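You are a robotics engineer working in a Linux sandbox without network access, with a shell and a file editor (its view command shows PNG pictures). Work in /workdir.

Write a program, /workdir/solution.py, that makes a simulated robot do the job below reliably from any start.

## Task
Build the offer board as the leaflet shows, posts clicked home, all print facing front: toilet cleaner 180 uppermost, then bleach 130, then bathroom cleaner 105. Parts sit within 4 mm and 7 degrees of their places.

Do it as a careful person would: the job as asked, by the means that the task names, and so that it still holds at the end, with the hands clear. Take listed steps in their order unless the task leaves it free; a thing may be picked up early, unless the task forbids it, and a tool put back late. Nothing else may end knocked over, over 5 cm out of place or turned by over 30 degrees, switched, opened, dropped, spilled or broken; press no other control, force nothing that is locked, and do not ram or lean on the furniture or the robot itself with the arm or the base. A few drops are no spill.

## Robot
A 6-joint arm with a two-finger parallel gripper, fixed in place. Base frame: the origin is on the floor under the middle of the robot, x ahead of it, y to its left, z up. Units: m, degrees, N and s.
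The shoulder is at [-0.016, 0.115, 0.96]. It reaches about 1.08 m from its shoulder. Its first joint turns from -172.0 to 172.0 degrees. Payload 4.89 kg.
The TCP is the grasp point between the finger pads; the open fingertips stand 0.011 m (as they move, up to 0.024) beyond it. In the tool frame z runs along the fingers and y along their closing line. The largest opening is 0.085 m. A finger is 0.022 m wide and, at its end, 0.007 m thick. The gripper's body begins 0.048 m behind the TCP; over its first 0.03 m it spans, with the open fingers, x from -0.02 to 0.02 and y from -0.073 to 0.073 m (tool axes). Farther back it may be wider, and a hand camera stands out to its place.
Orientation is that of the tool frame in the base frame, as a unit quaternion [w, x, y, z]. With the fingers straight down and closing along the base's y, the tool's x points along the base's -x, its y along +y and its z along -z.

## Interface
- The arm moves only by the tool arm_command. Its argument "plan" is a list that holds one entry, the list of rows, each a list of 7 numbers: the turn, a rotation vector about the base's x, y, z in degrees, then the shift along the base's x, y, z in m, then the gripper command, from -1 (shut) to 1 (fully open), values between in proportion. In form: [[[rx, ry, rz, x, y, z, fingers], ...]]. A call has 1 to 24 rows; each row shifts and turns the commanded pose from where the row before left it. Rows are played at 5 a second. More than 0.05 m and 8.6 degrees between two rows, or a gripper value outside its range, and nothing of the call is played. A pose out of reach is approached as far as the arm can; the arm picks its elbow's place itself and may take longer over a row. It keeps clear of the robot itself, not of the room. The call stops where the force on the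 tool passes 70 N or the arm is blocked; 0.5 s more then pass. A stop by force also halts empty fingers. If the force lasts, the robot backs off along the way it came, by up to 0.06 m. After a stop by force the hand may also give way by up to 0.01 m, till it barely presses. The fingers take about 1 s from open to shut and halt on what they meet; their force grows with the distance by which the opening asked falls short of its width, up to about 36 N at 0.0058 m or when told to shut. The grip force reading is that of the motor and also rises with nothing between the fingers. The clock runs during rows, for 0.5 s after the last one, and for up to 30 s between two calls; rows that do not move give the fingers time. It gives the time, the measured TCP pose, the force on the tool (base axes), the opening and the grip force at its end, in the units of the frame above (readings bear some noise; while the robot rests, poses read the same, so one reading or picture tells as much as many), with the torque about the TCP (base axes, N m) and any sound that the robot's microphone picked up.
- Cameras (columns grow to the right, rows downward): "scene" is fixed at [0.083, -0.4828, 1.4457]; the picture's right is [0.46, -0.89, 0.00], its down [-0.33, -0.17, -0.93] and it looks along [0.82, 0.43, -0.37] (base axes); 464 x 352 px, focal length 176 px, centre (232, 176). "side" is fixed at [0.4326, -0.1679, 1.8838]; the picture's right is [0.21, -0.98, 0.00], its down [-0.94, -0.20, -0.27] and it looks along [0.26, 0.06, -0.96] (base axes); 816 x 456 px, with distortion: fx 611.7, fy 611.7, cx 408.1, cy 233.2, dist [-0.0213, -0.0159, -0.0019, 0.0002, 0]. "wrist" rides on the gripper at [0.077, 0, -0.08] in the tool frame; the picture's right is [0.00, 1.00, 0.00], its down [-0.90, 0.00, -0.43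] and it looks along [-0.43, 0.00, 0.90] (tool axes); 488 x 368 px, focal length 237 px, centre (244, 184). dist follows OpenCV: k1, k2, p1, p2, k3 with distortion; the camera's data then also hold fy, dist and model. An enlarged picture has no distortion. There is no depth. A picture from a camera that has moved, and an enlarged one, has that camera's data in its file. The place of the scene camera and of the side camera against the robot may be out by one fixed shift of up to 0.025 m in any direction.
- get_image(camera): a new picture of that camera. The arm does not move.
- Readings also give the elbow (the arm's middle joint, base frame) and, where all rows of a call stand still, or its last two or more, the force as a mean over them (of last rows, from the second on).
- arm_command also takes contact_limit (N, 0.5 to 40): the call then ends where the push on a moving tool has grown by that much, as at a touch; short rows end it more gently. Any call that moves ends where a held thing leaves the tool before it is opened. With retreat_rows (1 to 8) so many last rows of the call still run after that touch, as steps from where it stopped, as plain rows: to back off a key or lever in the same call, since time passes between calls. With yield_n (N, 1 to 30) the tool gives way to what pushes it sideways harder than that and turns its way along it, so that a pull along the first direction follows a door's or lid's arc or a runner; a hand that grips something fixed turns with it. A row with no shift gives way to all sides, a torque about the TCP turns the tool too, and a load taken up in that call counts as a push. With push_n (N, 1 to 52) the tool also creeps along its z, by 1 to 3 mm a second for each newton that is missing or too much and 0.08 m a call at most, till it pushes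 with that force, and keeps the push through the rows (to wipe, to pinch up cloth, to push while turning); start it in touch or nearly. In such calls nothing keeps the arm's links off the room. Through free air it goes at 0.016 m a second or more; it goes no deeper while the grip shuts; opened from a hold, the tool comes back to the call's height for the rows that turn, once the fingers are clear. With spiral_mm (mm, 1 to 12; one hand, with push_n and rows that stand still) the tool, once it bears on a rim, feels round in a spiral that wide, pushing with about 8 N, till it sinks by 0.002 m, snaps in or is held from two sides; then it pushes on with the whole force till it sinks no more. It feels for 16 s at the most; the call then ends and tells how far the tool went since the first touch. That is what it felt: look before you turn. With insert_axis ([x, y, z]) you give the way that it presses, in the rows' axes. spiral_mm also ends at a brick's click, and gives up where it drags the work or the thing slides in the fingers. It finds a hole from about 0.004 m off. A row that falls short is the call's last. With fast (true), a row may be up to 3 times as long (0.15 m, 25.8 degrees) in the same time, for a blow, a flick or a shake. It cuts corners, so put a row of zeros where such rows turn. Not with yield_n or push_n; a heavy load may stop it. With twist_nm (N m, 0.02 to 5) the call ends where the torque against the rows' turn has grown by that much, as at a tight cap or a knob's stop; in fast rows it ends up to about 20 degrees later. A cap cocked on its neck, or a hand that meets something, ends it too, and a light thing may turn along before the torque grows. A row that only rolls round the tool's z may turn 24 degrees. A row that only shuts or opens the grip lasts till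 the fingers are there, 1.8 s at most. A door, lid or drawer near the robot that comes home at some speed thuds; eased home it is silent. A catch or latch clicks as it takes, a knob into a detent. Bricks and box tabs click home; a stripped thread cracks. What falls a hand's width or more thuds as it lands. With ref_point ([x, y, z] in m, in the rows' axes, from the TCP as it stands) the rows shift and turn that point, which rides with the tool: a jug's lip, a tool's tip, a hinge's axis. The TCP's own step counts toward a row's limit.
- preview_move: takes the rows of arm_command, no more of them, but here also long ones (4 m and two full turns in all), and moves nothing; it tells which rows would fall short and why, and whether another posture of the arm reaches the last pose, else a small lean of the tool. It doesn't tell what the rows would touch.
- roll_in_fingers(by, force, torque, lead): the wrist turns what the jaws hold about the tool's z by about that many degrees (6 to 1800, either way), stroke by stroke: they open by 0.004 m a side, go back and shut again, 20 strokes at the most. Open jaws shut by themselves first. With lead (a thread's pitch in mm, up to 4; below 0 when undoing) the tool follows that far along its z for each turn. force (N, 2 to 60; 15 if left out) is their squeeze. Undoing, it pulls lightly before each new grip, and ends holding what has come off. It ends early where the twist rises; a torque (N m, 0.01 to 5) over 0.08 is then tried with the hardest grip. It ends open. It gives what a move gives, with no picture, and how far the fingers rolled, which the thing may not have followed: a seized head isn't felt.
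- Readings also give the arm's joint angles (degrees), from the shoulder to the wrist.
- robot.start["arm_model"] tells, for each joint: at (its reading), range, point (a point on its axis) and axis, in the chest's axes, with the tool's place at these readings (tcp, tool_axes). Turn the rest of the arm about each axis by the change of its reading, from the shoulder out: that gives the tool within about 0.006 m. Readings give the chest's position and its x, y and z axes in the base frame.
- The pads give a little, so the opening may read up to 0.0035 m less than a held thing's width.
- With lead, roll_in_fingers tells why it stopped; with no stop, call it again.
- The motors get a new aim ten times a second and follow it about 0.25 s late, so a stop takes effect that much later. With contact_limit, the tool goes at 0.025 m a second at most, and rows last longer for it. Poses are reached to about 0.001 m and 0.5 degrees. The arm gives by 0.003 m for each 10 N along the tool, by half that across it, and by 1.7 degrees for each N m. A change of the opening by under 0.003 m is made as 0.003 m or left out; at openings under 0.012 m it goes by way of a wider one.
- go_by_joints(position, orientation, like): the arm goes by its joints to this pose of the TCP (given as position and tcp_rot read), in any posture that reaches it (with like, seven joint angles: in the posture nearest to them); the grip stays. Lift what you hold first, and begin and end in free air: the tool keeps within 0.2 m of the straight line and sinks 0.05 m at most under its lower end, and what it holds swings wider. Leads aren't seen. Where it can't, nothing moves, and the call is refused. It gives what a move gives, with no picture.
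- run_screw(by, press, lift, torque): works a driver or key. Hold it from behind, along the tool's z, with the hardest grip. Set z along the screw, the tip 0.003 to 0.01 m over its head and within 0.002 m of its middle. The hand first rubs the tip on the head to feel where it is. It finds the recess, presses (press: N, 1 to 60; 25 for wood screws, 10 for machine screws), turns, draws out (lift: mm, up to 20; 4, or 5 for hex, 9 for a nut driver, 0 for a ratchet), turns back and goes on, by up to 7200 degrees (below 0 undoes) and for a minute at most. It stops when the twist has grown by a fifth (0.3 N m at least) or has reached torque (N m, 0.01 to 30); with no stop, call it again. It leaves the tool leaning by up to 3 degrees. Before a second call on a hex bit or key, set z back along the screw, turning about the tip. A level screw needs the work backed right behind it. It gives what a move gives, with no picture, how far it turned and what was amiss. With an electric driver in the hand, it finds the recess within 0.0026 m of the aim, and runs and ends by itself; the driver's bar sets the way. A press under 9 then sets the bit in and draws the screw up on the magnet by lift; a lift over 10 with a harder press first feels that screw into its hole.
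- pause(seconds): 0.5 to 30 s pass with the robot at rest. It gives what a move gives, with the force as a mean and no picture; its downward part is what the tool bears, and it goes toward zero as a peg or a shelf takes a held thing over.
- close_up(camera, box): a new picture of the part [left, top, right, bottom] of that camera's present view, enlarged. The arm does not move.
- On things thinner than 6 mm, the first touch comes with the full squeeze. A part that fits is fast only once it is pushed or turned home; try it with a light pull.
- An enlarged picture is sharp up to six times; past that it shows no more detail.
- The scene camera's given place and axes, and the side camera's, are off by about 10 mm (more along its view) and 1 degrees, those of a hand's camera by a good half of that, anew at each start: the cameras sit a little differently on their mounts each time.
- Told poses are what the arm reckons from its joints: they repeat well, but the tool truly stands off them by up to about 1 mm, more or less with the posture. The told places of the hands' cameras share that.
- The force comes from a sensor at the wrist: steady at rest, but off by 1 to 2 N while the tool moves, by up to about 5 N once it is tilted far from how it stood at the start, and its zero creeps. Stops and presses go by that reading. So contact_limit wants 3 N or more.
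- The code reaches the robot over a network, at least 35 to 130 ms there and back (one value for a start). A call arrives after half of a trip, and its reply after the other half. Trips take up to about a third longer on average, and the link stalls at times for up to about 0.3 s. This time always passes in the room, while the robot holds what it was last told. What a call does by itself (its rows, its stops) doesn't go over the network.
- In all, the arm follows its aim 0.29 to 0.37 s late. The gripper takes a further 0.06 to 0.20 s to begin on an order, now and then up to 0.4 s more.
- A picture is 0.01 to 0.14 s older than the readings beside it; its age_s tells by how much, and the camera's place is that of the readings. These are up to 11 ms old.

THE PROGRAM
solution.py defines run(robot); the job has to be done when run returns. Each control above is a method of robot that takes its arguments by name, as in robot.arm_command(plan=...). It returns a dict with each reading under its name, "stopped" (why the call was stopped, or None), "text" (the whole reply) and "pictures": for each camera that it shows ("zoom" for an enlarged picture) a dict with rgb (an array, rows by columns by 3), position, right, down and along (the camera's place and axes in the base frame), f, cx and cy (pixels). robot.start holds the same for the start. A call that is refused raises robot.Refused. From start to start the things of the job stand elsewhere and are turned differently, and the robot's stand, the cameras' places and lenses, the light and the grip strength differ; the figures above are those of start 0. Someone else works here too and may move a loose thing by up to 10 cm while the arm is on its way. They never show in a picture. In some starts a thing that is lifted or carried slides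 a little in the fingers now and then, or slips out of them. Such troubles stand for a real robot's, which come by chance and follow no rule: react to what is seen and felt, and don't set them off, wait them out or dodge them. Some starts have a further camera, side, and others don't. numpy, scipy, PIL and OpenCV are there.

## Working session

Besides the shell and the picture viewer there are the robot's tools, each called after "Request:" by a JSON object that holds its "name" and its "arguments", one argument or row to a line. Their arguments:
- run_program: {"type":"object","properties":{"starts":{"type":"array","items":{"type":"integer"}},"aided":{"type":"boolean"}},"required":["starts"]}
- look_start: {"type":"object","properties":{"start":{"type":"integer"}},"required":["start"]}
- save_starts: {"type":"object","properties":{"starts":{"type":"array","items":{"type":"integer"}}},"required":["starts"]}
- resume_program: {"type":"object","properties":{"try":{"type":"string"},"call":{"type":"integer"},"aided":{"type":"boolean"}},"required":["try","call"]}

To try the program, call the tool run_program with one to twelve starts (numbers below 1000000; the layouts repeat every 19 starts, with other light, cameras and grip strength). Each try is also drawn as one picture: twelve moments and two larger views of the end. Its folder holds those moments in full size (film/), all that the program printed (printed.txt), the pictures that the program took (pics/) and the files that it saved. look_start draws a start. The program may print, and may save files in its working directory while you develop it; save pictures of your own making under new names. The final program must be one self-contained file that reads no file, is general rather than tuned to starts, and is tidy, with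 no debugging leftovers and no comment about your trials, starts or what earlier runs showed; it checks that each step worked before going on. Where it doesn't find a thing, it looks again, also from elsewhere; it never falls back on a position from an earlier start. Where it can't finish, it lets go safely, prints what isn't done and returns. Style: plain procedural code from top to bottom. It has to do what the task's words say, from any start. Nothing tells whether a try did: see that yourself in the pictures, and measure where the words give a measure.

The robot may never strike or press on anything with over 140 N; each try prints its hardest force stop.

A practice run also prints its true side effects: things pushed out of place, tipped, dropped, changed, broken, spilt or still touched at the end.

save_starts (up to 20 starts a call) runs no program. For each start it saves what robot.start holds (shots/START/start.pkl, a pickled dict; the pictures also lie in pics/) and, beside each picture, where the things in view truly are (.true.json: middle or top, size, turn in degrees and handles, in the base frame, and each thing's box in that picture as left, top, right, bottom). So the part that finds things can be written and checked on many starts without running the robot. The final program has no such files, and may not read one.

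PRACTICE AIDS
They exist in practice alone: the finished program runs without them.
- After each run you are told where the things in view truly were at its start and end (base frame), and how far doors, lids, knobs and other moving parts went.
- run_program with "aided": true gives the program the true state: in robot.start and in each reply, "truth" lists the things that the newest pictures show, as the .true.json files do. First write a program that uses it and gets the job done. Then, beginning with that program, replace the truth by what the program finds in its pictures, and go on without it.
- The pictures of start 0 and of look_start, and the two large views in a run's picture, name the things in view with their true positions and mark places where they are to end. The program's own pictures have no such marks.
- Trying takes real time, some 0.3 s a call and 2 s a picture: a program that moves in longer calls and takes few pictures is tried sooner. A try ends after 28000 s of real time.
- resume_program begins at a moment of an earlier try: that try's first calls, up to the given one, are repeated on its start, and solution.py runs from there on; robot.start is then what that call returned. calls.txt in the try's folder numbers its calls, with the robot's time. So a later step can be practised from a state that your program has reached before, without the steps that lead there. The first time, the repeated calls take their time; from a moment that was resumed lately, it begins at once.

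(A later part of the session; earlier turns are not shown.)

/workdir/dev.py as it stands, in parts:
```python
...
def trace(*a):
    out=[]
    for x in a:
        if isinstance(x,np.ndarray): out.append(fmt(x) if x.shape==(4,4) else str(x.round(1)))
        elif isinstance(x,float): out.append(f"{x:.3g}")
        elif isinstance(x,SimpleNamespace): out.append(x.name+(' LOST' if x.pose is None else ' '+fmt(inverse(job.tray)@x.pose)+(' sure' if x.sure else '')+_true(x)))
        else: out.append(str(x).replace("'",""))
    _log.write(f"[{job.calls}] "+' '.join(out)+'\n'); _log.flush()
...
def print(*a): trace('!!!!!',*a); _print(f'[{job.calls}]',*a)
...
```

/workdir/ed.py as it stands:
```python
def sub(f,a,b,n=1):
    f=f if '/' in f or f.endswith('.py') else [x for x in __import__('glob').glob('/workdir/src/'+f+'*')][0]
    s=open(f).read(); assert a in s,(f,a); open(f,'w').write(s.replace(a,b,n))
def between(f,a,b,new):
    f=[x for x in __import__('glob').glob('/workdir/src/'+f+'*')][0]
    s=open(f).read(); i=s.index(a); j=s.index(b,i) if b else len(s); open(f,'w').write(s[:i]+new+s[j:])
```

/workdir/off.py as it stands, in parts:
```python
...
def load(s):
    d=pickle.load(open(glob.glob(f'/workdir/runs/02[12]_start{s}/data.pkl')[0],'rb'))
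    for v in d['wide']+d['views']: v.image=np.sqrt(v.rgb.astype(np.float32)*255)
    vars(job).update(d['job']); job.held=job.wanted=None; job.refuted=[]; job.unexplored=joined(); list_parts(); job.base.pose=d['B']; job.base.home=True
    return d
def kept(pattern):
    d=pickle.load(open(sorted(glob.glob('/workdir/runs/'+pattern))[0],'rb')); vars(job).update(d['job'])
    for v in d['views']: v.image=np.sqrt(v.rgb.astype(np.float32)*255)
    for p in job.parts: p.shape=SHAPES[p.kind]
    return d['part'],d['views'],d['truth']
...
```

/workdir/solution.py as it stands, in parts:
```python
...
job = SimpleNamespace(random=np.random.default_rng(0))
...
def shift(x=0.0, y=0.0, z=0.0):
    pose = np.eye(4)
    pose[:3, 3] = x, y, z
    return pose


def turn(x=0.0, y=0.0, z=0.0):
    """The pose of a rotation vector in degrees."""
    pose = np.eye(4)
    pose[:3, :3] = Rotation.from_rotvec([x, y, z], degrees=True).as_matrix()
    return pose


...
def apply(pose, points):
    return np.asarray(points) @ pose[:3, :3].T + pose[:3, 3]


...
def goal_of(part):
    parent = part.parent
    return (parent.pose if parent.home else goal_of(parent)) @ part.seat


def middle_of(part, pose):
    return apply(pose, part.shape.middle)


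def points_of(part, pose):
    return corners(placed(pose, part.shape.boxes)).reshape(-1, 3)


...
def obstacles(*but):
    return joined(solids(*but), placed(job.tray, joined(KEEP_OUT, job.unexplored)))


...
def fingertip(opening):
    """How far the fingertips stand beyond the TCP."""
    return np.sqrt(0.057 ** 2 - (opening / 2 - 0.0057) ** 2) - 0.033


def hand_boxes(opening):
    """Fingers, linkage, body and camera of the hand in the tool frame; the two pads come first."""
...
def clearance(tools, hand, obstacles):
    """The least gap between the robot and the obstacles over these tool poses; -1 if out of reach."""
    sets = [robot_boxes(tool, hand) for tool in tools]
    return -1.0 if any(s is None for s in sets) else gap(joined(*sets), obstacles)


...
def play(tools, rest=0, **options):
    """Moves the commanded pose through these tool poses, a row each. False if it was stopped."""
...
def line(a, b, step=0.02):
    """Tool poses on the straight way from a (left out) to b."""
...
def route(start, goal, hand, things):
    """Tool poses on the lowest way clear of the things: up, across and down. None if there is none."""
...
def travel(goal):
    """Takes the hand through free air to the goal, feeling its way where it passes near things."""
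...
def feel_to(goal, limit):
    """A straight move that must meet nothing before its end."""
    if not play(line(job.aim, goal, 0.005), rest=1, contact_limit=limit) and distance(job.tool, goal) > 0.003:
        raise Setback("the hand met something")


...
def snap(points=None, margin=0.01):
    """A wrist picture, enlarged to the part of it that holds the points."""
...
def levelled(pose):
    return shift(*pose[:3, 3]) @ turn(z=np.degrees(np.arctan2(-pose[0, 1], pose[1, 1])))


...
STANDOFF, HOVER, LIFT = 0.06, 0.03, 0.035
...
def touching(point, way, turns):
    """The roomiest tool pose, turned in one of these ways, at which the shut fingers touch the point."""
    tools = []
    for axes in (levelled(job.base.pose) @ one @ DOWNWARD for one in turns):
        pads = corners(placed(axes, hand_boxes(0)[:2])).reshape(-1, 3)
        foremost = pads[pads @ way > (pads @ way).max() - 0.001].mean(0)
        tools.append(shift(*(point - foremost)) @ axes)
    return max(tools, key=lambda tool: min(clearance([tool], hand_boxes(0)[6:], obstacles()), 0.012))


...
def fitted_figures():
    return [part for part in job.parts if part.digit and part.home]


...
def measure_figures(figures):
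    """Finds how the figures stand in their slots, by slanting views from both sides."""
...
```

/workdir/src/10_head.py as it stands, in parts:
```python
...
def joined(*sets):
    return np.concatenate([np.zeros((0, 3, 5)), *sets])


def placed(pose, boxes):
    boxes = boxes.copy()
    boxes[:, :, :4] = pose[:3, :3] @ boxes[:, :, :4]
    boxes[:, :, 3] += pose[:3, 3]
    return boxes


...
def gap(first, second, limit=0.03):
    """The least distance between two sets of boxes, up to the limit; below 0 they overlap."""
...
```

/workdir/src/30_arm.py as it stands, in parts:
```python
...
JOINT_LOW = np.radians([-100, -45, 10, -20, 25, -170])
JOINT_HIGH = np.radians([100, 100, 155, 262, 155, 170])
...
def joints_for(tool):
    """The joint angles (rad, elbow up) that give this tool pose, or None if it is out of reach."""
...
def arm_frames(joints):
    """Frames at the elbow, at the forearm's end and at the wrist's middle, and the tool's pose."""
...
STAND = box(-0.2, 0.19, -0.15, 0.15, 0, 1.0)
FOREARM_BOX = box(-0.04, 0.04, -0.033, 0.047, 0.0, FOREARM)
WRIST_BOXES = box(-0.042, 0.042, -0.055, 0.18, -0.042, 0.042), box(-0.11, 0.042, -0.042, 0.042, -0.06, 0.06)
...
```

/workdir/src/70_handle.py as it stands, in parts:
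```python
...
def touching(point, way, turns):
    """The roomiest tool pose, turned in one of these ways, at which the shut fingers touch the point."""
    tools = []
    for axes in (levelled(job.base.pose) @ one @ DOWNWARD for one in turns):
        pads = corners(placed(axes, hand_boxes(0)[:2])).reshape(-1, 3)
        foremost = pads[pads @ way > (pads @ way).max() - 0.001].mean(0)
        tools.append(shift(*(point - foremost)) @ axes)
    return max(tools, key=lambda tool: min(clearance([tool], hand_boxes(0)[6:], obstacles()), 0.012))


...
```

```bash
cd /workdir; grep -E "push|\] figure" runs/030_start60/log.txt | cut -c1-330; grep -n "range" -r start0/*.json start0/*.txt 2>/dev/null | head -3; python - <<'E'
import pickle
d=pickle.load(open('/workdir/shots/0/start.pkl','rb'))
print(d['arm_model'])
E
```

```text
[469] push figure 1 for the bathroom cleaner -3.5:7@-0 -3.5:7@-0 -2.1:6@-0 -1.0:5@1 0.0:0@2 0.0:0@2 1.1:0@2 | aim 3.0 [-0.5  2.9 -4.1] [-1.9  0.5  0.1]| 1.1:0@2 0.1:1@2 -1.1:4@1 -2.2:4@1 -2.2:4@1 -3.4:4@1
[504] push figure 0 for the bathroom cleaner -3.8:7@-0 -2.2:7@-0 -2.2:7@-0 -1.5:5@-0 0.0:2@1 0.0:2@1 0.9:0@2 2.0:2@3 | aim 4.0 [-0.2  3.  -4.1] [-2.  -0.  -0.3]| 1.4:1@2 1.0:0@2 0.1:0@2 -0.9:3@3 -2.1:3@3 -2.1:3@3 -3.0:3@3
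[543] push figure 5 for the bathroom cleaner -3.6:7@-0 -2.5:7@-0 -2.5:7@-0 -1.6:5@-0 -0.2:3@1 0.8:0@2 0.8:0@2 2.0:2@2 2.7:4@3 | aim 5.0 [ 0.4  3.2 -3.9] [-2.3  0.4 -0.3]| 1.9:4@3 1.9:4@3 0.7:4@3 -0.4:4@3 -1.7:4@3 -1.7:4@3 -2.4:4@3 -3.8:4@3
[574] push figure 1 for the bleach -3.2:7@-1 -3.2:7@-1 -2.2:5@-1 -0.9:2@0 -0.0:1@0 -0.1:1@0 1.2:2@1 | aim 3.0 [-0.2  3.1 -4. ] [-1.8 -0.2  0.1]| 1.2:2@1 -0.0:0@0 -1.1:2@0 -2.4:2@0 -2.4:2@0 -3.3:2@0
[603] push figure 3 for the bleach -3.1:7@-1 -3.1:7@-1 -2.2:5@-1 -0.7:2@0 -0.7:2@0 -0.1:1@1 1.3:3@1 | aim 3.0 [-0.1  3.  -4.1] [-1.7 -0.1 -0.4]| -0.1:0@0 -0.1:0@0 -0.8:1@0 -2.1:3@0 -3.3:3@0
[638] push figure 1 for the toilet cleaner -3.9:7@-1 -2.8:6@-1 -2.9:6@-1 -1.5:3@-0 -0.5:1@1 -0.5:1@1 0.8:2@1 1.7:4@2 2.5:6@2 | aim 5.0 [ 0.2  2.7 -4.4] [-2.5  0.8  0. ]| 1.5:6@2 0.6:6@2 0.2:6@2 -0.7:6@2 -1.5:6@2 -2.7:6@2
[660] figure 0.836 figure 1 for the bathroom cleaner [-20.4  -2.    3.5][ 0.  -3.2  0.1] sure err[-0. -0. -0.] tilt 3/4
[660] figure 0.764 figure 0 for the bathroom cleaner [-19.7 -36.3   3.4][-0.  -7.5  0.1] sure err[-0. -0. -0.] tilt 7/7
[660] figure 0.847 figure 5 for the bathroom cleaner [-20.5 -69.9   3.6][-0.   3.8  0.1] sure err[-0. -0.  0.] tilt 4/4
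[660] figure 0.766 figure 1 for the bleach [-20.7  -1.9  53. ][ 0.  -1.  -0.1] sure err[ 0. -0. -1.] tilt 1/1
[660] figure 0.739 figure 3 for the bleach [-20.7 -36.4  53. ][ 0.  -2.3  0. ] sure err[-0.  0. -1.] tilt 2/2
[660] figure 0.759 figure 0 for the bleach [-19.8 -70.3  53. ][-0.  -8.7  0.1] sure err[ 0. -0.  0.] tilt 9/8
[660] figure 0.833 figure 1 for the toilet cleaner [-20.9  -1.7 103.1][0.1 6.  0.1] sure err[ 0.  0. -1.] tilt 6/6
[660] figure 0.869 figure 8 for the toilet cleaner [-19.7 -35.8 103. ][ 0.  -8.6  0. ] sure err[ 0. -0.  0.] tilt 9/9
[660] figure 0.843 figure 0 for the toilet cleaner [-19.6 -69.3 103. ][ 0.  -8.7 -0. ] sure err[ 0. -0.  0.] tilt 9/9
{'at': [33.5, 0.49, 0.0, 101.6, 102.09, 90.02, 33.52], 'range': [[-170.0, 170.0], [-95.0, 112.0], [0.0, 0.0], [2.0, 164.0], [-66.0, 273.0], [-170.0, 170.0], [-175.0, 175.0]], 'point': [[0.06, 0.0, 0.0], [-0.0162, 0.1151, 0.0], [-0.0162, 0.1151, 0.0], [0.0592, 0.0079, 0.425], [0.3788, 0.2194, 0.3429], [0.3087, 0.3253, 0.3429], [0.3921, 0.3805, 0.2429]], 'axis': [[0.0, 0.0, 1.0], [-0.5519, 0.8339, 0.0], [0.0, 0.0, 0.0], [-0.5519, 0.8339, 0.0], [0.5519, -0.8339, 0.0], [-0.8339, -0.5519, 0.0], [0.0001, -0.0003, -1.0]], 'slides': [False, False, False, False, False, False, False], 'tcp': [0.3921, 0.3804, 0.1008], 'tool_axes': [[-1.0, 0.0004, -0.0001], [0.0004, 1.0, -0.0003], [0.0001, -0.0003, -1.0]]}
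```

```bash
cd /workdir && cat > exp.py <<'E'
RESUME='028_start60/ck0439.pkl'
def true_lean(fig):
    c=middle_of(fig,goal_of(fig)); t=min([t for t in _truth['now'] if 'tile' in t['name']],key=lambda t:np.linalg.norm(c-t['centre']))
    return f"{t['tilt']}@{(t['centre'][0]-c[0])*1000:.0f}"
def creep_to(tool):
    for _ in range(6):
        miss=(tool-job.tool)[:3,3]
        if np.linalg.norm(miss[:2])<0.0005: break
        play(line(job.aim,shift(*0.75*miss)@job.aim,0.0004),rest=1)
    return ((job.tool-tool)[:3,3]*1000).round(1)
def build():
    figs=fitted_figures(); back=job.base.pose[:3,0]; left=job.base.pose[:3,1]
    for fig in figs:
        job.asked_opening=0.0
        tool=touching(apply(levelled(goal_of(fig)),(0.002,0,0.032)),back,[turn(y=-30)])
        travel(shift(*-0.02*back)@tool)
        feel_to(shift(*-0.002*back)@tool,5)
        creep_to(tool)
        feel_to(shift(*-0.02*back)@tool,10)
    measure_figures(figs)
    for k,fig in enumerate(figs):
        job.asked_opening=0.0
        side=1 if k%3<2 else -1
        way=apply(turn(z=0),back)
        tool=touching(apply(fig.pose,(0.0003,side*0.016,0.031)),way,[turn(z=20*side)@turn(y=-35)])
        travel(shift(*-0.022*back)@tool)
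        feel_to(shift(*-0.006*back)@tool,5)
        out=[creep_to(shift(*-0.004*back)@tool),creep_to(tool)]
        snap(points_of(fig,fig.pose),0.02); out.append(true_lean(fig))
        play(line(job.aim,shift(*-side*0.005*left)@job.aim,0.0005),rest=1)
        snap(points_of(fig,fig.pose),0.02); out+=[((job.tool-tool)[:3,3]*1000).round(1),true_lean(fig)]
        play(line(job.aim,shift(*-side*0.001*left-0.008*back)@job.aim,0.0005),rest=1)
        snap(points_of(fig,fig.pose),0.02); out+=[((job.tool-tool)[:3,3]*1000).round(1),true_lean(fig)]
        feel_to(shift(*-0.022*back)@tool,10)
        trace('drag',fig.name,*out)
    measure_figures(figs)
E
sed -i 's/pads\[pads @ way > (pads @ way).max() - 0.001\]/pads[pads @ way > (pads @ way).max() - 0.0005]/' src/70_handle.py
cat src/*.py dev.py exp.py > solution.py
```

```text
(no output)
```

Request:
{"name": "resume_program", "arguments": {
  "try": "028_start60",
  "call": 439,
  "aided": true
}}

```text
start 60: the program ran to its end; ended at 1046 s after 0 calls; force stops 0; side effects: none; picture: runs/031_start60/film.png
truly, at the start (base frame, m): orange offer panel middle [0.528, 0.329, 0.774], turned 77.0 degrees; figure one tile middle [0.495, -0.245, 0.771], turned -90.0 degrees; figure zero tile middle [0.543, -0.303, 0.771], turned -90.0 degrees; figure five tile middle [0.447, -0.361, 0.771], turned -90.0 degrees; blue offer panel middle [0.611, 0.312, 0.774], turned -84.0 degrees; figure one tile middle [0.447, -0.187, 0.771], turned -90.0 degrees; figure three tile middle [0.495, -0.361, 0.771], turned -90.0 degrees; figure zero tile middle [0.543, -0.245, 0.771], turned -90.0 degrees; teal offer panel middle [0.444, 0.283, 0.774], turned -90.0 degrees; figure one tile middle [0.543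, -0.361, 0.771], turned -90.0 degrees; figure eight tile middle [0.447, -0.303, 0.771], turned -90.0 degrees; figure zero tile middle [0.495, -0.187, 0.771], turned -90.0 degrees; yellow header panel middle [0.692, 0.283, 0.777], turned -90.0 degrees; post cap middle [0.403, 0.042, 0.754], turned 141.0 degrees; post cap middle [0.691, -0.113, 0.757], turned 53.0 degrees; red star middle [0.462, -0.002, 0.788], turned -90.0 degrees
truly, at the end (base frame, m): orange offer panel middle [0.599, -0.002, 0.796], turned -90.0 degrees; figure one tile middle [0.589, -0.004, 0.844], turned -90.0 degrees; figure zero tile middle [0.589, -0.071, 0.894], turned -90.0 degrees; figure five tile middle [0.59, -0.072, 0.794], turned -90.0 degrees; blue offer panel middle [0.599, -0.002, 0.846], turned -90.0 degrees; figure one tile middle [0.59, -0.004, 0.794], turned -90.0 degrees; figure three tile middle [0.589, -0.038, 0.844], turned -90.0 degrees; figure zero tile middle [0.589, -0.072, 0.844], turned -90.0 degrees; teal offer panel middle [0.599, -0.002, 0.896], turned -90.0 degrees; figure one tile middle [0.589, -0.004, 0.894], turned -90.0 degrees; figure eight tile middle [0.589, -0.038, 0.894], turned -90.0 degrees; figure zero tile middle [0.59, -0.038, 0.794], turned -90.0 degrees; yellow header panel middle [0.612, -0.002, 0.948], turned -90.0 degrees; post cap middle [0.612, -0.113, 0.97], turned 90.0 degrees; post cap middle [0.612, 0.109, 0.97], turned -90.0 degrees; red star middle [0.61, -0.002, 1.0], turned -90.0 degrees
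[439] Traceback (most recent call last):
  File "solution.py", line 1893, in run
    build()
    ~~~~~^^
  File "solution.py", line 1915, in build
    travel(shift(*-0.02*back)@tool)
    ~~~~~~^^^^^^^^^^^^^^^^^^^^^^^^^
  File "solution.py", line 546, in travel
    raise Setback("there is no free way for the arm")
<run_path>.Setback: there is no free way for the arm

{}
```

```bash
cd /workdir; grep -E "drag|\] figure|!!!" runs/031_start60/log.txt | cut -c1-230
```

```text
[439] !!!!! Traceback (most recent call last):
```

```bash
cd /workdir && cat > /tmp/r2.py <<'E'
exec(open('/workdir/off.py').read())
part,views,tr=kept(sorted(glob.glob('/workdir/runs/028_start60/k*figure.pkl'))[-1].split('runs/')[1])
JOINT_HIGH[2]=np.radians(175); JOINT_LOW[1]=-2
figs=fitted_figures()
for fig in (figs[2],figs[6]):
  foot=levelled(goal_of(fig))
  for pitch in (25,30,35,40,45):
    for yaw in (0,20,-20):
      tool=touching(apply(foot,(-0.0028,0,0.032)),X,[turn(z=yaw)@turn(y=-pitch)])
      j=joints_for(tool);j2=joints_for(shift(x=-0.035)@tool)
      print(pitch,yaw,None if j is None else np.degrees(j).round(0),None if j2 is None else np.degrees(j2).round(0))
E
python /tmp/r2.py; grep -n "elbow\|joint angles" runs/030_start60/calls.txt | head -3; sed -n 440,470p runs/030_start60/calls.txt | cut -c1-200 | head -8
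```

```text
25 0 [-29.  19. 137. 178.  78. -27.] [-32.  16. 143. 180.  77. -30.]
25 20 [-33.  18. 135. 169.  70. -50.] [-36.  14. 141. 169.  69. -54.]
25 -20 [-24.  20. 137. 182.  88.  -4.] [-27.  17. 142. 184.  87.  -6.]
30 0 [-31.  21. 140. 187.  75. -27.] [-34.  18. 146. 189.  74. -30.]
30 20 [-36.  19. 138. 175.  66. -52.] [-39.  16. 144. 176.  65. -55.]
30 -20 [-25.  22. 140. 192.  88.  -4.] [-27.  20. 145. 195.  87.  -6.]
35 0 [-32.  24. 143. 197.  72. -27.] [-36.  22. 148. 200.  70. -31.]
35 20 [-38.  21. 141. 182.  61. -53.] [-42.  18. 146. 183.  60. -57.]
35 -20 [-25.  26. 142. 203.  87.  -4.] [-27.  24. 148. 206.  86.  -6.]
40 0 [-34.  28. 145. 208.  69. -27.] [-38.  27. 151. 211.  67. -31.]
40 20 [-40.  24. 143. 190.  56. -53.] [-44.  22. 148. 190.  55. -58.]
40 -20 [-25.  30. 144. 214.  87.  -4.] [-28.  29. 150. 219.  85.  -6.]
45 0 [-36.  33. 147. 219.  66. -27.] [-40.  33. 152. 223.  63. -31.]
45 20 [-43.  28. 145. 198.  51. -54.] [-47.  26. 150. 197.  49. -59.]
45 -20 [-25.  35. 145. 225.  86.  -4.] [-28.  36. 151. 231.  84.  -6.]
25 0 [-20.   3. 133. 160.  82. -18.] [-22.  -2. 138. 159.  81. -20.]
25 20 [-24.   2. 132. 153.  73. -42.] [-27.  -3. 137. 152.  72. -44.]
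25 -20 [-15.   4. 133. 161.  92.   5.] [-16.  -1. 138. 162.  92.   4.]
30 0 [-21.   3. 137. 169.  80. -18.] [-23.  -2. 142. 168.  79. -20.]
30 20 [-27.   2. 136. 160.  69. -42.] [-29.  -3. 141. 158.  68. -45.]
30 -20 [-14.   5. 136. 170.  93.   5.] [-16.  -0. 141. 171.  92.   4.]
35 0 [-22.   4. 141. 178.  78. -18.] [-24.  -1. 146. 178.  76. -20.]
35 20 [-29.   3. 139. 167.  64. -43.] [-32.  -3. 144. 165.  63. -46.]
35 -20 [-14.   6. 139. 180.  93.   5.] [-16.   2. 144. 181.  93.   4.]
40 0 [-23.   7. 144. 188.  75. -18.] [-26.   2. 149. 188.  74. -20.]
40 20 [-31.   5. 142. 175.  60. -43.] [-34.  -1. 147. 172.  58. -47.]
40 -20 [-14.   9. 142. 190.  94.   5.] [-15.   5. 147. 192.  93.   4.]
45 0 [-24.  10. 146. 199.  73. -18.] [-27.   6. 152. 199.  71. -20.]
45 20 [-33.   7. 145. 183.  55. -43.] [-37.   2. 150. 181.  54. -48.]
45 -20 [-13.  13. 144. 201.  95.   5.] [-15.   9. 149. 203.  94.   4.]
440 1052.1 s arm_command
441 1053.8 s arm_command
442 1058.5 s arm_command
443 1060.2 s arm_command
444 1062.0 s arm_command
445 1062.1 s close_up
446 1063.8 s arm_command
447 1063.9 s close_up
```

```bash
cd /workdir && python - <<'E'
exec(open('ed.py').read())
sub('70','''    return max(tools, key=lambda tool: min(clearance([tool], hand_boxes(0)[6:], obstacles()), 0.012))''',
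'''    return max(tools, key=lambda tool: min(clearance([tool, shift(*-HOVER * way) @ tool], hand_boxes(0)[4:], obstacles()), 0.012))''')
s=open('exp.py').read()
s=s.replace("[turn(y=-30)])\n        travel(shift(*-0.02*back)@tool)","[turn(y=-p) for p in (40,35,30,25)])\n        travel(shift(*-0.03*back)@tool)")
s=s.replace("[turn(z=20*side)@turn(y=-35)])\n        travel(shift(*-0.022*back)@tool)","[turn(z=20*side)@turn(y=-p) for p in (40,35,30,25)])\n        travel(shift(*-0.03*back)@tool)")
s=s.replace("feel_to(shift(*-0.02*back)@tool,10)","feel_to(shift(*-0.03*back)@tool,10)").replace("feel_to(shift(*-0.022*back)@tool,10)","feel_to(shift(*-0.03*back)@tool,10)")
open('exp.py','w').write(s)
E
cat src/*.py dev.py exp.py > solution.py
cat > /tmp/r3.py <<'E'
exec(open('/workdir/off.py').read())
for s in (60,65,61):
  part,views,tr=kept(sorted(glob.glob(f'/workdir/runs/028_start{s}/k*figure.pkl'))[-1].split('runs/')[1])
  figs=fitted_figures(); back=job.base.pose[:3,0]; job.asked_opening=0; prev=job.aim
  for mode in (0,1):
    out=[]
    for k,fig in enumerate(figs):
        side=1 if k%3<2 else -1
        fig.pose=goal_of(fig)@turn(y=7*mode-7*(1-mode))
        tool=touching(apply(levelled(goal_of(fig)),(0.002,0,0.032)),back,[turn(y=-p) for p in (40,35,30,25)]) if mode==0 else touching(apply(fig.pose,(0.0003,side*0.016,0.031)),back,[turn(z=20*side)@turn(y=-p) for p in (40,35,30,25)])
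        st=shift(*-0.03*back)@tool
        r=route(prev,st,hand_boxes(0),obstacles()); prev=st
        out.append(f"{np.degrees(np.arccos(-tool[2,2])):.0f}:{clearance([tool],hand_boxes(0)[4:],obstacles())*1000:.0f}:{None if r is None else len(r)}")
    print(s,mode,*out)
E
python /tmp/r3.py
```

```text
60 0 30:5:13 30:5:7 25:1:7 35:10:8 35:10:7 30:7:7 40:25:8 40:24:7 35:25:7
60 1 30:-6:10 30:-6:7 30:-6:13 35:-1:13 35:-1:7 35:-2:13 40:20:13 40:20:7 40:23:13
65 0 30:5:13 30:5:7 35:9:7 35:11:8 35:11:7 40:11:7 40:24:8 40:24:7 40:24:7
65 1 35:-2:9 35:-2:7 35:-2:13 40:2:13 40:2:7 35:-2:13 40:19:13 40:19:7 40:25:13
61 0 40:10:13 40:10:7 40:10:7 40:12:8 40:12:7 40:12:7 40:25:8 40:25:7 40:25:7
61 1 40:1:10 40:1:7 40:2:13 40:3:14 40:3:7 40:3:13 40:19:13 40:19:7 40:23:13
```

```bash
cd /workdir && cat > /tmp/r2.py <<'E'
exec(open('/workdir/off.py').read())
part,views,tr=kept(sorted(glob.glob('/workdir/runs/028_start60/k*figure.pkl'))[-1].split('runs/')[1])
figs=fitted_figures()
fig=figs[2]
foot=levelled(goal_of(fig))
H=hand_boxes(0)
for pitch in (30,35,40,45,50):
    for yaw in (0,20,-20):
      o=[]
      tool=touching(apply(foot,(0.004,0,0.026)),X,[turn(z=yaw)@turn(y=-pitch)])
      for t in (tool,shift(x=-0.03)@tool):
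        j=joints_for(t)
        if j is None: o.append('None'); continue
        e,en,w,_=arm_frames(j)
        fa=placed(e,FOREARM_BOX); wr=joined(placed(en,WRIST_BOXES[0]),placed(w,WRIST_BOXES[1]))
        o.append(f"j4 {np.degrees(j[3]):.0f} hand-fore {gap(placed(t,H),fa)*1000:.0f} stand {gap(joined(fa,wr),STAND)*1000:.0f}")
      print(pitch,yaw,o,[round(gap(placed(tool,H[k:k+1]),obstacles(fig))*1000) for k in range(10)])
E
python /tmp/r2.py
```

```text
30 0 ['j4 188 hand-fore 30 stand 30', 'j4 190 hand-fore 30 stand 8'] [1, 1, 4, 4, 4, 4, 9, 9, 12, 19]
30 20 ['j4 176 hand-fore 30 stand 30', 'j4 177 hand-fore 30 stand 25'] [0, 2, 1, 5, 2, 5, 5, 10, 8, 13]
30 -20 ['j4 192 hand-fore 30 stand 30', 'j4 195 hand-fore 30 stand 26'] [2, 0, 5, 1, 5, 2, 10, 3, -4, -3]
35 0 ['j4 198 hand-fore 30 stand 23', 'j4 201 hand-fore 30 stand -12'] [3, 3, 6, 6, 5, 5, 12, 12, 16, 25]
35 20 ['j4 184 hand-fore 30 stand 30', 'j4 184 hand-fore 30 stand 3'] [2, 4, 3, 6, 2, 6, 5, 12, 13, 19]
35 -20 ['j4 203 hand-fore 30 stand 30', 'j4 207 hand-fore 30 stand 10'] [4, 2, 7, 3, 6, 2, 12, 3, 1, 4]
40 0 ['j4 209 hand-fore 30 stand 5', 'j4 211 hand-fore 30 stand -30'] [5, 5, 8, 8, 8, 8, 14, 14, 21, 30]
40 20 ['j4 191 hand-fore 30 stand 18', 'j4 191 hand-fore 30 stand -14'] [4, 6, 5, 7, 3, 9, 7, 15, 17, 25]
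40 -20 ['j4 214 hand-fore 30 stand 30', 'j4 218 hand-fore 30 stand -3'] [6, 4, 9, 5, 9, 3, 15, 4, 5, 8]
45 0 ['j4 219 hand-fore 30 stand -9', 'j4 223 hand-fore 30 stand -45'] [5, 5, 10, 9, 10, 10, 17, 17, 25, 30]
45 20 ['j4 199 hand-fore 30 stand 4', 'j4 199 hand-fore 30 stand -28'] [5, 6, 8, 7, 6, 12, 10, 18, 22, 30]
45 -20 ['j4 225 hand-fore 30 stand 21', 'j4 230 hand-fore 30 stand -14'] [6, 5, 11, 8, 12, 6, 18, 7, 8, 13]
50 0 ['j4 230 hand-fore 30 stand -22', 'j4 235 hand-fore 30 stand -58'] [3, 3, 10, 9, 13, 13, 19, 19, 29, 30]
50 20 ['j4 207 hand-fore 30 stand -7', 'j4 207 hand-fore 30 stand -39'] [3, 5, 9, 7, 8, 14, 12, 20, 23, 30]
50 -20 ['j4 236 hand-fore 30 stand 12', 'j4 242 hand-fore 30 stand -23'] [5, 3, 11, 9, 14, 8, 20, 9, 12, 19]
```

```bash
cd /workdir && sed -i 's/side\*0.016,0.031/side*0.016,0.024/' exp.py /tmp/r3.py && python /tmp/r3.py && cat src/*.py dev.py exp.py > solution.py
```

```text
60 0 30:5:13 30:5:7 25:1:7 35:10:8 35:10:7 30:7:7 40:25:8 40:24:7 35:25:7
60 1 30:-5:9 30:-5:7 30:-5:13 35:0:13 35:0:7 35:0:13 40:15:13 40:15:7 40:20:13
65 0 30:5:13 30:5:7 35:9:7 35:11:8 35:11:7 40:11:7 40:24:8 40:24:7 40:24:7
65 1 30:-5:10 35:-0:7 35:-0:13 40:4:14 40:4:7 35:-0:13 40:15:13 40:15:7 40:20:13
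61 0 40:10:13 40:10:7 40:10:7 40:12:8 40:12:7 40:12:7 40:25:8 40:25:7 40:25:7
61 1 40:2:9 40:2:7 40:3:13 40:4:13 40:4:7 40:4:13 40:15:13 40:15:7 40:21:13
```

Request:
{"name": "resume_program", "arguments": {
  "try": "028_start60",
  "call": 439,
  "aided": true
}}

```text
start 60: the program ran to its end; ended at 1414 s after 227 calls; force stops 0; side effects: none; picture: runs/032_start60/film.png
truly, at the start (base frame, m): orange offer panel middle [0.528, 0.329, 0.774], turned 77.0 degrees; figure one tile middle [0.495, -0.245, 0.771], turned -90.0 degrees; figure zero tile middle [0.543, -0.303, 0.771], turned -90.0 degrees; figure five tile middle [0.447, -0.361, 0.771], turned -90.0 degrees; blue offer panel middle [0.611, 0.312, 0.774], turned -84.0 degrees; figure one tile middle [0.447, -0.187, 0.771], turned -90.0 degrees; figure three tile middle [0.495, -0.361, 0.771], turned -90.0 degrees; figure zero tile middle [0.543, -0.245, 0.771], turned -90.0 degrees; teal offer panel middle [0.444, 0.283, 0.774], turned -90.0 degrees; figure one tile middle [0.543, -0.361, 0.771], turned -90.0 degrees; figure eight tile middle [0.447, -0.303, 0.771], turned -90.0 degrees; figure zero tile middle [0.495, -0.187, 0.771], turned -90.0 degrees; yellow header panel middle [0.692, 0.283, 0.777], turned -90.0 degrees; post cap middle [0.403, 0.042, 0.754], turned 141.0 degrees; post cap middle [0.691, -0.113, 0.757], turned 53.0 degrees; red star middle [0.462, -0.002, 0.788], turned -90.0 degrees
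truly, at the end (base frame, m): orange offer panel middle [0.6, -0.002, 0.796], turned -90.0 degrees; figure one tile middle [0.594, -0.004, 0.844], turned -90.0 degrees; figure zero tile middle [0.593, -0.071, 0.894], turned -90.0 degrees; figure five tile middle [0.594, -0.072, 0.794], turned -90.0 degrees; blue offer panel middle [0.599, -0.003, 0.846], turned -90.0 degrees; figure one tile middle [0.594, -0.005, 0.794], turned -90.0 degrees; figure three tile middle [0.594, -0.039, 0.844], turned -90.0 degrees; figure zero tile middle [0.594, -0.072, 0.844], turned -90.0 degrees; teal offer panel middle [0.599, -0.002, 0.896], turned -90.0 degrees; figure one tile middle [0.593, -0.004, 0.894], turned -90.0 degrees; figure eight tile middle [0.593, -0.038, 0.894], turned -90.0 degrees; figure zero tile middle [0.594, -0.039, 0.794], turned -90.0 degrees; yellow header panel middle [0.612, -0.002, 0.948], turned -90.0 degrees; post cap middle [0.612, -0.113, 0.97], turned 90.0 degrees; post cap middle [0.612, 0.109, 0.97], turned -90.0 degrees; red star middle [0.609, -0.002, 1.0], turned -90.0 degrees
{'arm_command': 455.1, 'all': 492, 'close_up': 24.6, 'get_image': 2.6}
```

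```bash
cd /workdir; grep -E "drag|\] figure|!!!" runs/032_start60/log.txt | cut -c1-230
```

```text
[507] figure 0.853 figure 1 for the bathroom cleaner [-21.   -2.2   3.5][-0.   7.3  0.1] sure err[-0. -0. -0.] tilt 7/7
[507] figure 0.873 figure 0 for the bathroom cleaner [-20.9 -36.4   3.5][0.  7.3 0.1] sure err[-0. -1. -0.] tilt 7/7
[507] figure 0.85 figure 5 for the bathroom cleaner [-20.8 -70.    3.6][0.  7.2 0.1] sure err[-0. -0. -0.] tilt 7/7
[507] figure 0.818 figure 1 for the bleach [-21.1  -1.9  53.2][0.1 6.3 0.1] sure err[ 0. -0. -0.] tilt 6/6
[507] figure 0.762 figure 3 for the bleach [-21.  -36.4  53.2][0.  6.3 0.1] sure err[ 0. -1. -0.] tilt 6/6
[507] figure 0.771 figure 0 for the bleach [-20.9 -70.4  53.2][0.1 6.2 0.1] sure err[ 0. -1. -0.] tilt 6/6
[507] figure 0.84 figure 1 for the toilet cleaner [-20.8  -2.  103.2][0.1 6.2 0.1] sure err[ 0. -0. -0.] tilt 6/6
[507] figure 0.767 figure 8 for the toilet cleaner [-20.6 -36.  103.1][0.1 5.9 0.1] sure err[ 0. -0. -1.] tilt 6/6
[507] figure 0.768 figure 0 for the toilet cleaner [-20.6 -69.3 103.1][0.1 5.9 0.1] sure err[ 1. -1. -1.] tilt 6/6
[519] drag figure 1 for the bathroom cleaner [0.3 0.3 0.4] [-0.2 -0.3  0.2] 7@4 [ 0.3 -5.2  0.4] 8@4 [-7.7 -7.2  0.6] 7@4
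[535] drag figure 0 for the bathroom cleaner [ 0.4 -0.1 -0.1] [0.1 0.2 0.1] 7@4 [ 0.8 -4.3  0.1] 7@4 [-8.  -7.2  0.1] 7@4
[551] drag figure 5 for the bathroom cleaner [ 0.4 -0.1 -0.1] [ 0.8 -0.1 -0.3] 7@4 [0.1 4.8 0.2] 9@4 [-7.6  6.6  0.3] 7@4
[568] drag figure 1 for the bleach [-0.2 -0.5  0.7] [-0.2  0.2  0.5] 6@2 [ 0.1 -4.8  0.4] 6@2 [-8.  -5.9 -0. ] 6@2
[587] drag figure 3 for the bleach [ 0.3 -0.1 -0.3] [ 0.2  0.8 -0.3] 7@3 [-0.3 -5.2  0.1] 7@3 [-8.2 -7.1 -0.6] 7@3
[602] drag figure 0 for the bleach [ 0.1 -0.2 -0.2] [ 0.8 -0.1 -0.7] 7@3 [0.2 4.7 0.3] 7@3 [-7.6  6.7  0.4] 7@3
[619] drag figure 1 for the toilet cleaner [ 0.2 -0.5  1. ] [ 0.3  0.8 -0.3] 7@2 [ 0.9 -4.4 -0.5] 6@2 [-7.9 -6.3  0.1] 6@2
[631] drag figure 8 for the toilet cleaner [-0.1 -0.3 -0.6] [ 0.2 -0.3 -0.7] 7@3 [ 0.8 -4.8 -0.4] 6@2 [-7.4 -7.   0.1] 6@2
[644] drag figure 0 for the toilet cleaner [0.2 0.4 0.3] [-0.2 -0.3 -0.1] 6@2 [ 0.5  4.5 -0.1] 8@2 [-8.6  6.5  0.2] 7@2
[665] figure 0.826 figure 1 for the bathroom cleaner [-21.   -2.5   3.5][-0.1  7.2  0.2] sure err[-0.  0. -0.] tilt 7/7
[665] figure 0.857 figure 0 for the bathroom cleaner [-20.9 -36.7   3.5][-0.   7.3  0.1] sure err[-0.  0. -0.] tilt 7/7
[665] figure 0.841 figure 5 for the bathroom cleaner [-20.9 -69.9   3.6][-0.   7.2  0.1] sure err[-0. -0. -0.] tilt 7/7
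[665] figure 0.794 figure 1 for the bleach [-21.1  -2.2  53.4][0.1 6.9 0.1] sure err[-1. -0. -0.] tilt 7/7
[665] figure 0.76 figure 3 for the bleach [-21.  -36.8  53.4][0.1 6.8 0.1] sure err[-1.  0. -0.] tilt 7/7
[665] figure 0.763 figure 0 for the bleach [-20.9 -70.2  53.4][0.1 6.8 0.1] sure err[-1. -0. -0.] tilt 7/7
[665] figure 0.802 figure 1 for the toilet cleaner [-21.4  -1.9 103.4][0.  6.7 0.1] sure err[ 0. -0. -0.] tilt 7/7
[665] figure 0.746 figure 8 for the toilet cleaner [-21.4 -35.9 103.3][0.  6.6 0.1] sure err[ 0. -0. -0.] tilt 7/7
[665] figure 0.719 figure 0 for the toilet cleaner [-21.4 -69.2 103.2][0.2 6.7 0.1] sure err[ 0. -0. -0.] tilt 7/7
```

```bash
cd /workdir && ls runs/032_start60/pics | sed -n '30,60p' | tr '\n' ' '; python - <<'E'
import cv2,glob,numpy as np
fs=sorted(glob.glob('/workdir/runs/032_start60/pics/*zoom*.png'))
print(len(fs))
ims=[cv2.imread(f) for f in fs[18:27]]
cv2.imwrite('/workdir/view/a.png',np.vstack([np.hstack(ims[i:i+3]) for i in (0,3,6)]))
E
```

```text
554_zoom.png 555_zoom.json 555_zoom.png 556_zoom.json 556_zoom.png 557_zoom.json 557_zoom.png 558_zoom.json 558_zoom.png 566_zoom.json 566_zoom.png 568_zoom.json 568_zoom.png 570_zoom.json 570_zoom.png 582_zoom.json 582_zoom.png 584_zoom.json 584_zoom.png 586_zoom.json 586_zoom.png 599_zoom.json 599_zoom.png 601_zoom.json 601_zoom.png 603_zoom.json 603_zoom.png 616_zoom.json 616_zoom.png 618_zoom.json 618_zoom.png 64
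```

View /workdir/view/a.png

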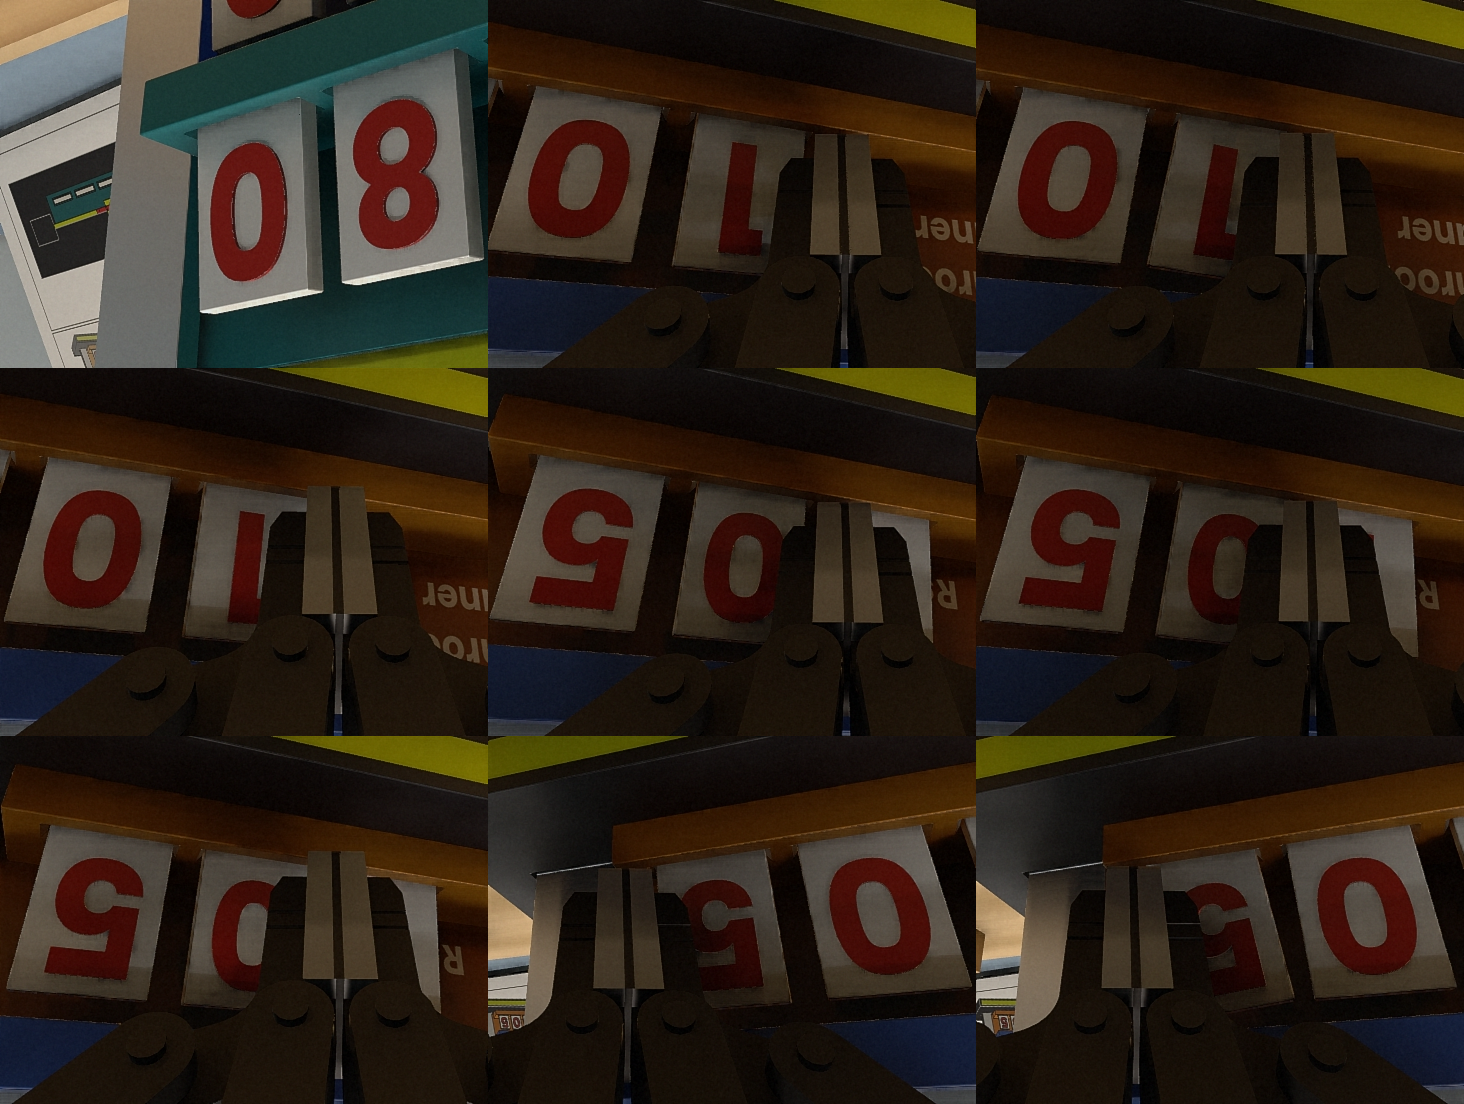

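```bash
cd /workdir && cat > exp.py <<'E'
RESUME='028_start60/ck0439.pkl'
def true_lean(fig):
    c=middle_of(fig,goal_of(fig)); t=min([t for t in _truth['now'] if 'tile' in t['name']],key=lambda t:np.linalg.norm(c-t['centre']))
    return f"{t['tilt']}@{(t['centre'][0]-c[0])*1000:.0f}"
def creep_to(tool):
    for _ in range(6):
        miss=(tool-job.tool)[:3,3]
        if np.linalg.norm(miss[:2])<0.0004: break
        play(line(job.aim,shift(*0.75*miss)@job.aim,0.0004),rest=1)
    return ((job.tool-tool)[:3,3]*1000).round(1)
def build():
    figs=fitted_figures(); back=job.base.pose[:3,0]; left=job.base.pose[:3,1]
    for fig in figs:
        job.asked_opening=0.0
        tool=touching(apply(levelled(goal_of(fig)),(0.002,0,0.032)),back,[turn(y=-p) for p in (40,35,30,25)])
        travel(shift(*-0.03*back)@tool)
        feel_to(shift(*0.001*back)@tool,5)
        feel_to(shift(*-0.03*back)@tool,10)
    measure_figures(figs)
    for k in (1,0,2,4,3,5,7,6,8):
        fig=figs[k]
        job.asked_opening=0.04
        side=1 if k%3<2 else -1
        room=0.004
        if k%3==1:
            gaps={s:abs((figs[k-s].pose-fig.pose)[:3,3]@left)-0.026 for s in (1,-1)}
            side=max(gaps,key=gaps.get); room=gaps[side]-0.007
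        point=apply(fig.pose,(0.0022,side*(0.013+room/2+0.007+0.02),0.024))
        tool=touching(point,back,[turn(y=-p) for p in (40,35,30)])
        tool=tool@shift(z=fingertip(0)-fingertip(0.04))
        travel(shift(*-0.03*back)@tool)
        feel_to(shift(*-0.008*back)@tool,5)
        out=[job.opening,room*1000,clearance([tool],hand_boxes(0.04)[4:],obstacles())*1000]
        for off in (0,0.0008,-0.0008):
            t=shift(*off*left)@tool
            out.append(creep_to(shift(*-0.007*back)@t)); f0=job.force
            ok=play(line(job.aim,shift(*0.0075*back)@job.aim,0.001),rest=1,contact_limit=3)
            out+=[ok,((job.tool-t)[:3,3]*1000).round(1),(job.force-f0).round(1)]
            if ok and (job.force-f0)@back>-1.5: break
        snap(points_of(fig,fig.pose),0.02); out.append(true_lean(fig))
        a=shift(*-side*(room/2+0.003)*left)@job.aim
        play(line(job.aim,a,0.001)+[a]+line(a,shift(*-side*0.001*left-0.012*back)@a,0.003),rest=1)
        snap(points_of(fig,fig.pose),0.02); out+=[true_lean(fig)]
        feel_to(shift(*-0.03*back)@tool,10)
        trace('drag',fig.name,*out)
    measure_figures(figs)
E
cat src/*.py dev.py exp.py > solution.py
```

```text
(no output)
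```

Request:
{"name": "resume_program", "arguments": {
  "try": "028_start60",
  "call": 439,
  "aided": true
}}

```text
start 60: the program ran to its end; ended at 1306 s after 163 calls; force stops 0; side effects: none; picture: runs/033_start60/film.png
truly, at the start (base frame, m): orange offer panel middle [0.528, 0.329, 0.774], turned 77.0 degrees; figure one tile middle [0.495, -0.245, 0.771], turned -90.0 degrees; figure zero tile middle [0.543, -0.303, 0.771], turned -90.0 degrees; figure five tile middle [0.447, -0.361, 0.771], turned -90.0 degrees; blue offer panel middle [0.611, 0.312, 0.774], turned -84.0 degrees; figure one tile middle [0.447, -0.187, 0.771], turned -90.0 degrees; figure three tile middle [0.495, -0.361, 0.771], turned -90.0 degrees; figure zero tile middle [0.543, -0.245, 0.771], turned -90.0 degrees; teal offer panel middle [0.444, 0.283, 0.774], turned -90.0 degrees; figure one tile middle [0.543, -0.361, 0.771], turned -90.0 degrees; figure eight tile middle [0.447, -0.303, 0.771], turned -90.0 degrees; figure zero tile middle [0.495, -0.187, 0.771], turned -90.0 degrees; yellow header panel middle [0.692, 0.283, 0.777], turned -90.0 degrees; post cap middle [0.403, 0.042, 0.754], turned 141.0 degrees; post cap middle [0.691, -0.113, 0.757], turned 53.0 degrees; red star middle [0.462, -0.002, 0.788], turned -90.0 degrees
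truly, at the end (base frame, m): orange offer panel middle [0.6, -0.002, 0.796], turned -90.0 degrees; figure one tile middle [0.589, -0.003, 0.843], turned -90.0 degrees; figure zero tile middle [0.589, -0.071, 0.893], turned -90.0 degrees; figure five tile middle [0.59, -0.072, 0.794], turned -90.0 degrees; blue offer panel middle [0.599, -0.002, 0.846], turned -90.0 degrees; figure one tile middle [0.59, -0.004, 0.794], turned -90.0 degrees; figure three tile middle [0.589, -0.037, 0.843], turned -90.0 degrees; figure zero tile middle [0.593, -0.072, 0.844], turned -90.0 degrees; teal offer panel middle [0.599, -0.001, 0.896], turned -90.0 degrees; figure one tile middle [0.589, -0.003, 0.893], turned -90.0 degrees; figure eight tile middle [0.589, -0.037, 0.893], turned -90.0 degrees; figure zero tile middle [0.59, -0.038, 0.794], turned -90.0 degrees; yellow header panel middle [0.612, -0.001, 0.948], turned -90.0 degrees; post cap middle [0.612, -0.113, 0.97], turned 90.0 degrees; post cap middle [0.612, 0.109, 0.97], turned -90.0 degrees; red star middle [0.616, -0.001, 1.0], turned -90.0 degrees
{'arm_command': 281.2, 'all': 314, 'close_up': 21.1, 'get_image': 2.9}
```

```bash
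cd /workdir; grep -E "drag|\] figure|!!!" runs/033_start60/log.txt | cut -c1-330
```

```text
[489] figure 0.859 figure 1 for the bathroom cleaner [-20.9  -2.4   3.5][-0.   7.3  0. ] sure err[-0. -1. -0.] tilt 7/7
[489] figure 0.862 figure 0 for the bathroom cleaner [-20.9 -36.6   3.5][0.  7.3 0. ] sure err[-0. -1. -0.] tilt 7/7
[489] figure 0.824 figure 5 for the bathroom cleaner [-20.9 -70.2   3.6][-0.   7.3 -0. ] sure err[-0. -0. -0.] tilt 7/7
[489] figure 0.724 figure 1 for the bleach [-21.   -2.2  53.5][ 0.1  6.3 -0. ] sure err[ 0. -0. -0.] tilt 6/6
[489] figure 0.713 figure 3 for the bleach [-21.  -36.8  53.2][-0.   6.2  0.1] sure err[ 0.  0. -0.] tilt 6/6
[489] figure 0.751 figure 0 for the bleach [-21.  -70.6  53.2][-0.1  6.1  0. ] sure err[ 0. -1. -0.] tilt 6/6
[489] figure 0.683 figure 1 for the toilet cleaner [-19.7  -2.2 103.3][ 0.1 -8.5 -0. ] sure err[ 0. -0.  1.] tilt 9/9
[489] figure 0.704 figure 8 for the toilet cleaner [-19.7 -36.2 103.1][-0.  -8.4 -0. ] sure err[ 0. -0.  0.] tilt 8/9
[489] figure 0.721 figure 0 for the toilet cleaner [-20.7 -69.5 103.1][-0.   5.7  0.1] sure err[ 0. -1. -1.] tilt 6/6
[502] drag figure 0 for the bathroom cleaner 0.0396 1.22 2.66 [-0.5  0.4  0.4] True [0.2 0.4 0.6] [-0.2  0.1 -0.1] 7@4 7@-0
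[510] drag figure 1 for the bathroom cleaner 0.0396 4 5.65 [-0.1  0.3 -0.1] True [-0.2  0.3 -0.3] [ 0.2 -0.1 -0.2] 7@4 7@-0
[518] drag figure 5 for the bathroom cleaner 0.0396 4 0.954 [-0.1 -0.3  0.6] True [ 1.  -0.2  0.8] [ 0.  -0.5  0. ] 7@4 8@-0
[529] drag figure 3 for the bleach 0.0396 1.58 3.66 [-0.1  0.2 -0.1] True [ 0.1 -0.3 -0.2] [-0.3  0.   0.2] 6@2 9@-2
[542] drag figure 1 for the bleach 0.0396 4 6.24 [-0.3  0.1  0.9] True [ 0.5 -0.2  0.7] [-0.5 -0.1 -0.3] 6@2 9@-2
[550] drag figure 0 for the bleach 0.0396 4 4.04 [ 0.1 -0.1 -0.4] True [-0.3  0.7 -0.1] [ 0.1 -0.1 -0.3] 6@2 6@2
[559] drag figure 8 for the toilet cleaner 0.0396 1.01 19.9 [0.1 0.  0.1] True [ 0.3  0.2 -0.2] [-0.7  0.6  0.3] 9@-2 9@-2
[572] drag figure 1 for the toilet cleaner 0.0396 4 20.2 [-0.  -0.3  0.4] True [-0.4 -0.2 -0.6] [-0.4 -0.3  0.2] 9@-2 9@-2
[580] drag figure 0 for the toilet cleaner 0.0396 4 20.7 [-0.4 -0.2 -0.2] True [-0.4 -0.3  0.3] [ 0.  -0.6  0. ] 6@2 9@-2
[601] figure 0.73 figure 1 for the bathroom cleaner [-19.7  -1.9   3.6][ 0.  -7.2  0.1] sure err[-0. -0. -0.] tilt 7/7
[601] figure 0.716 figure 0 for the bathroom cleaner [-19.6 -35.5   3.6][ 0.  -7.3  0.1] sure err[-0.  0. -0.] tilt 7/7
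[601] figure 0.664 figure 5 for the bathroom cleaner [-19.5 -70.1   3.5][ 0.1 -7.2  0.1] sure err[ 0. -0. -0.] tilt 7/8
[601] figure 0.778 figure 1 for the bleach [-19.7  -1.2  53.1][-0.  -8.5  0.1] sure err[ 0. -0.  0.] tilt 9/8
[601] figure 0.765 figure 3 for the bleach [-19.8 -35.1  53.1][ 0.1 -8.1  0.1] sure err[ 0. -0.  0.] tilt 8/8
[601] figure 0.768 figure 0 for the bleach [-20.7 -69.8  53.2][0.1 6.2 0.1] sure err[ 0.  0. -0.] tilt 6/6
[601] figure 0.883 figure 1 for the toilet cleaner [-19.5  -0.9 103.1][ 0.  -8.6  0.1] sure err[ 1. -0.  0.] tilt 9/9
[601] figure 0.874 figure 8 for the toilet cleaner [-19.4 -34.9 103.1][ 0.1 -8.6  0.1] sure err[ 1. -0.  0.] tilt 9/9
[601] figure 0.82 figure 0 for the toilet cleaner [-19.4 -69.3 103.1][ 0.1 -8.6  0. ] sure err[ 1. -0.  0.] tilt 9/9
```

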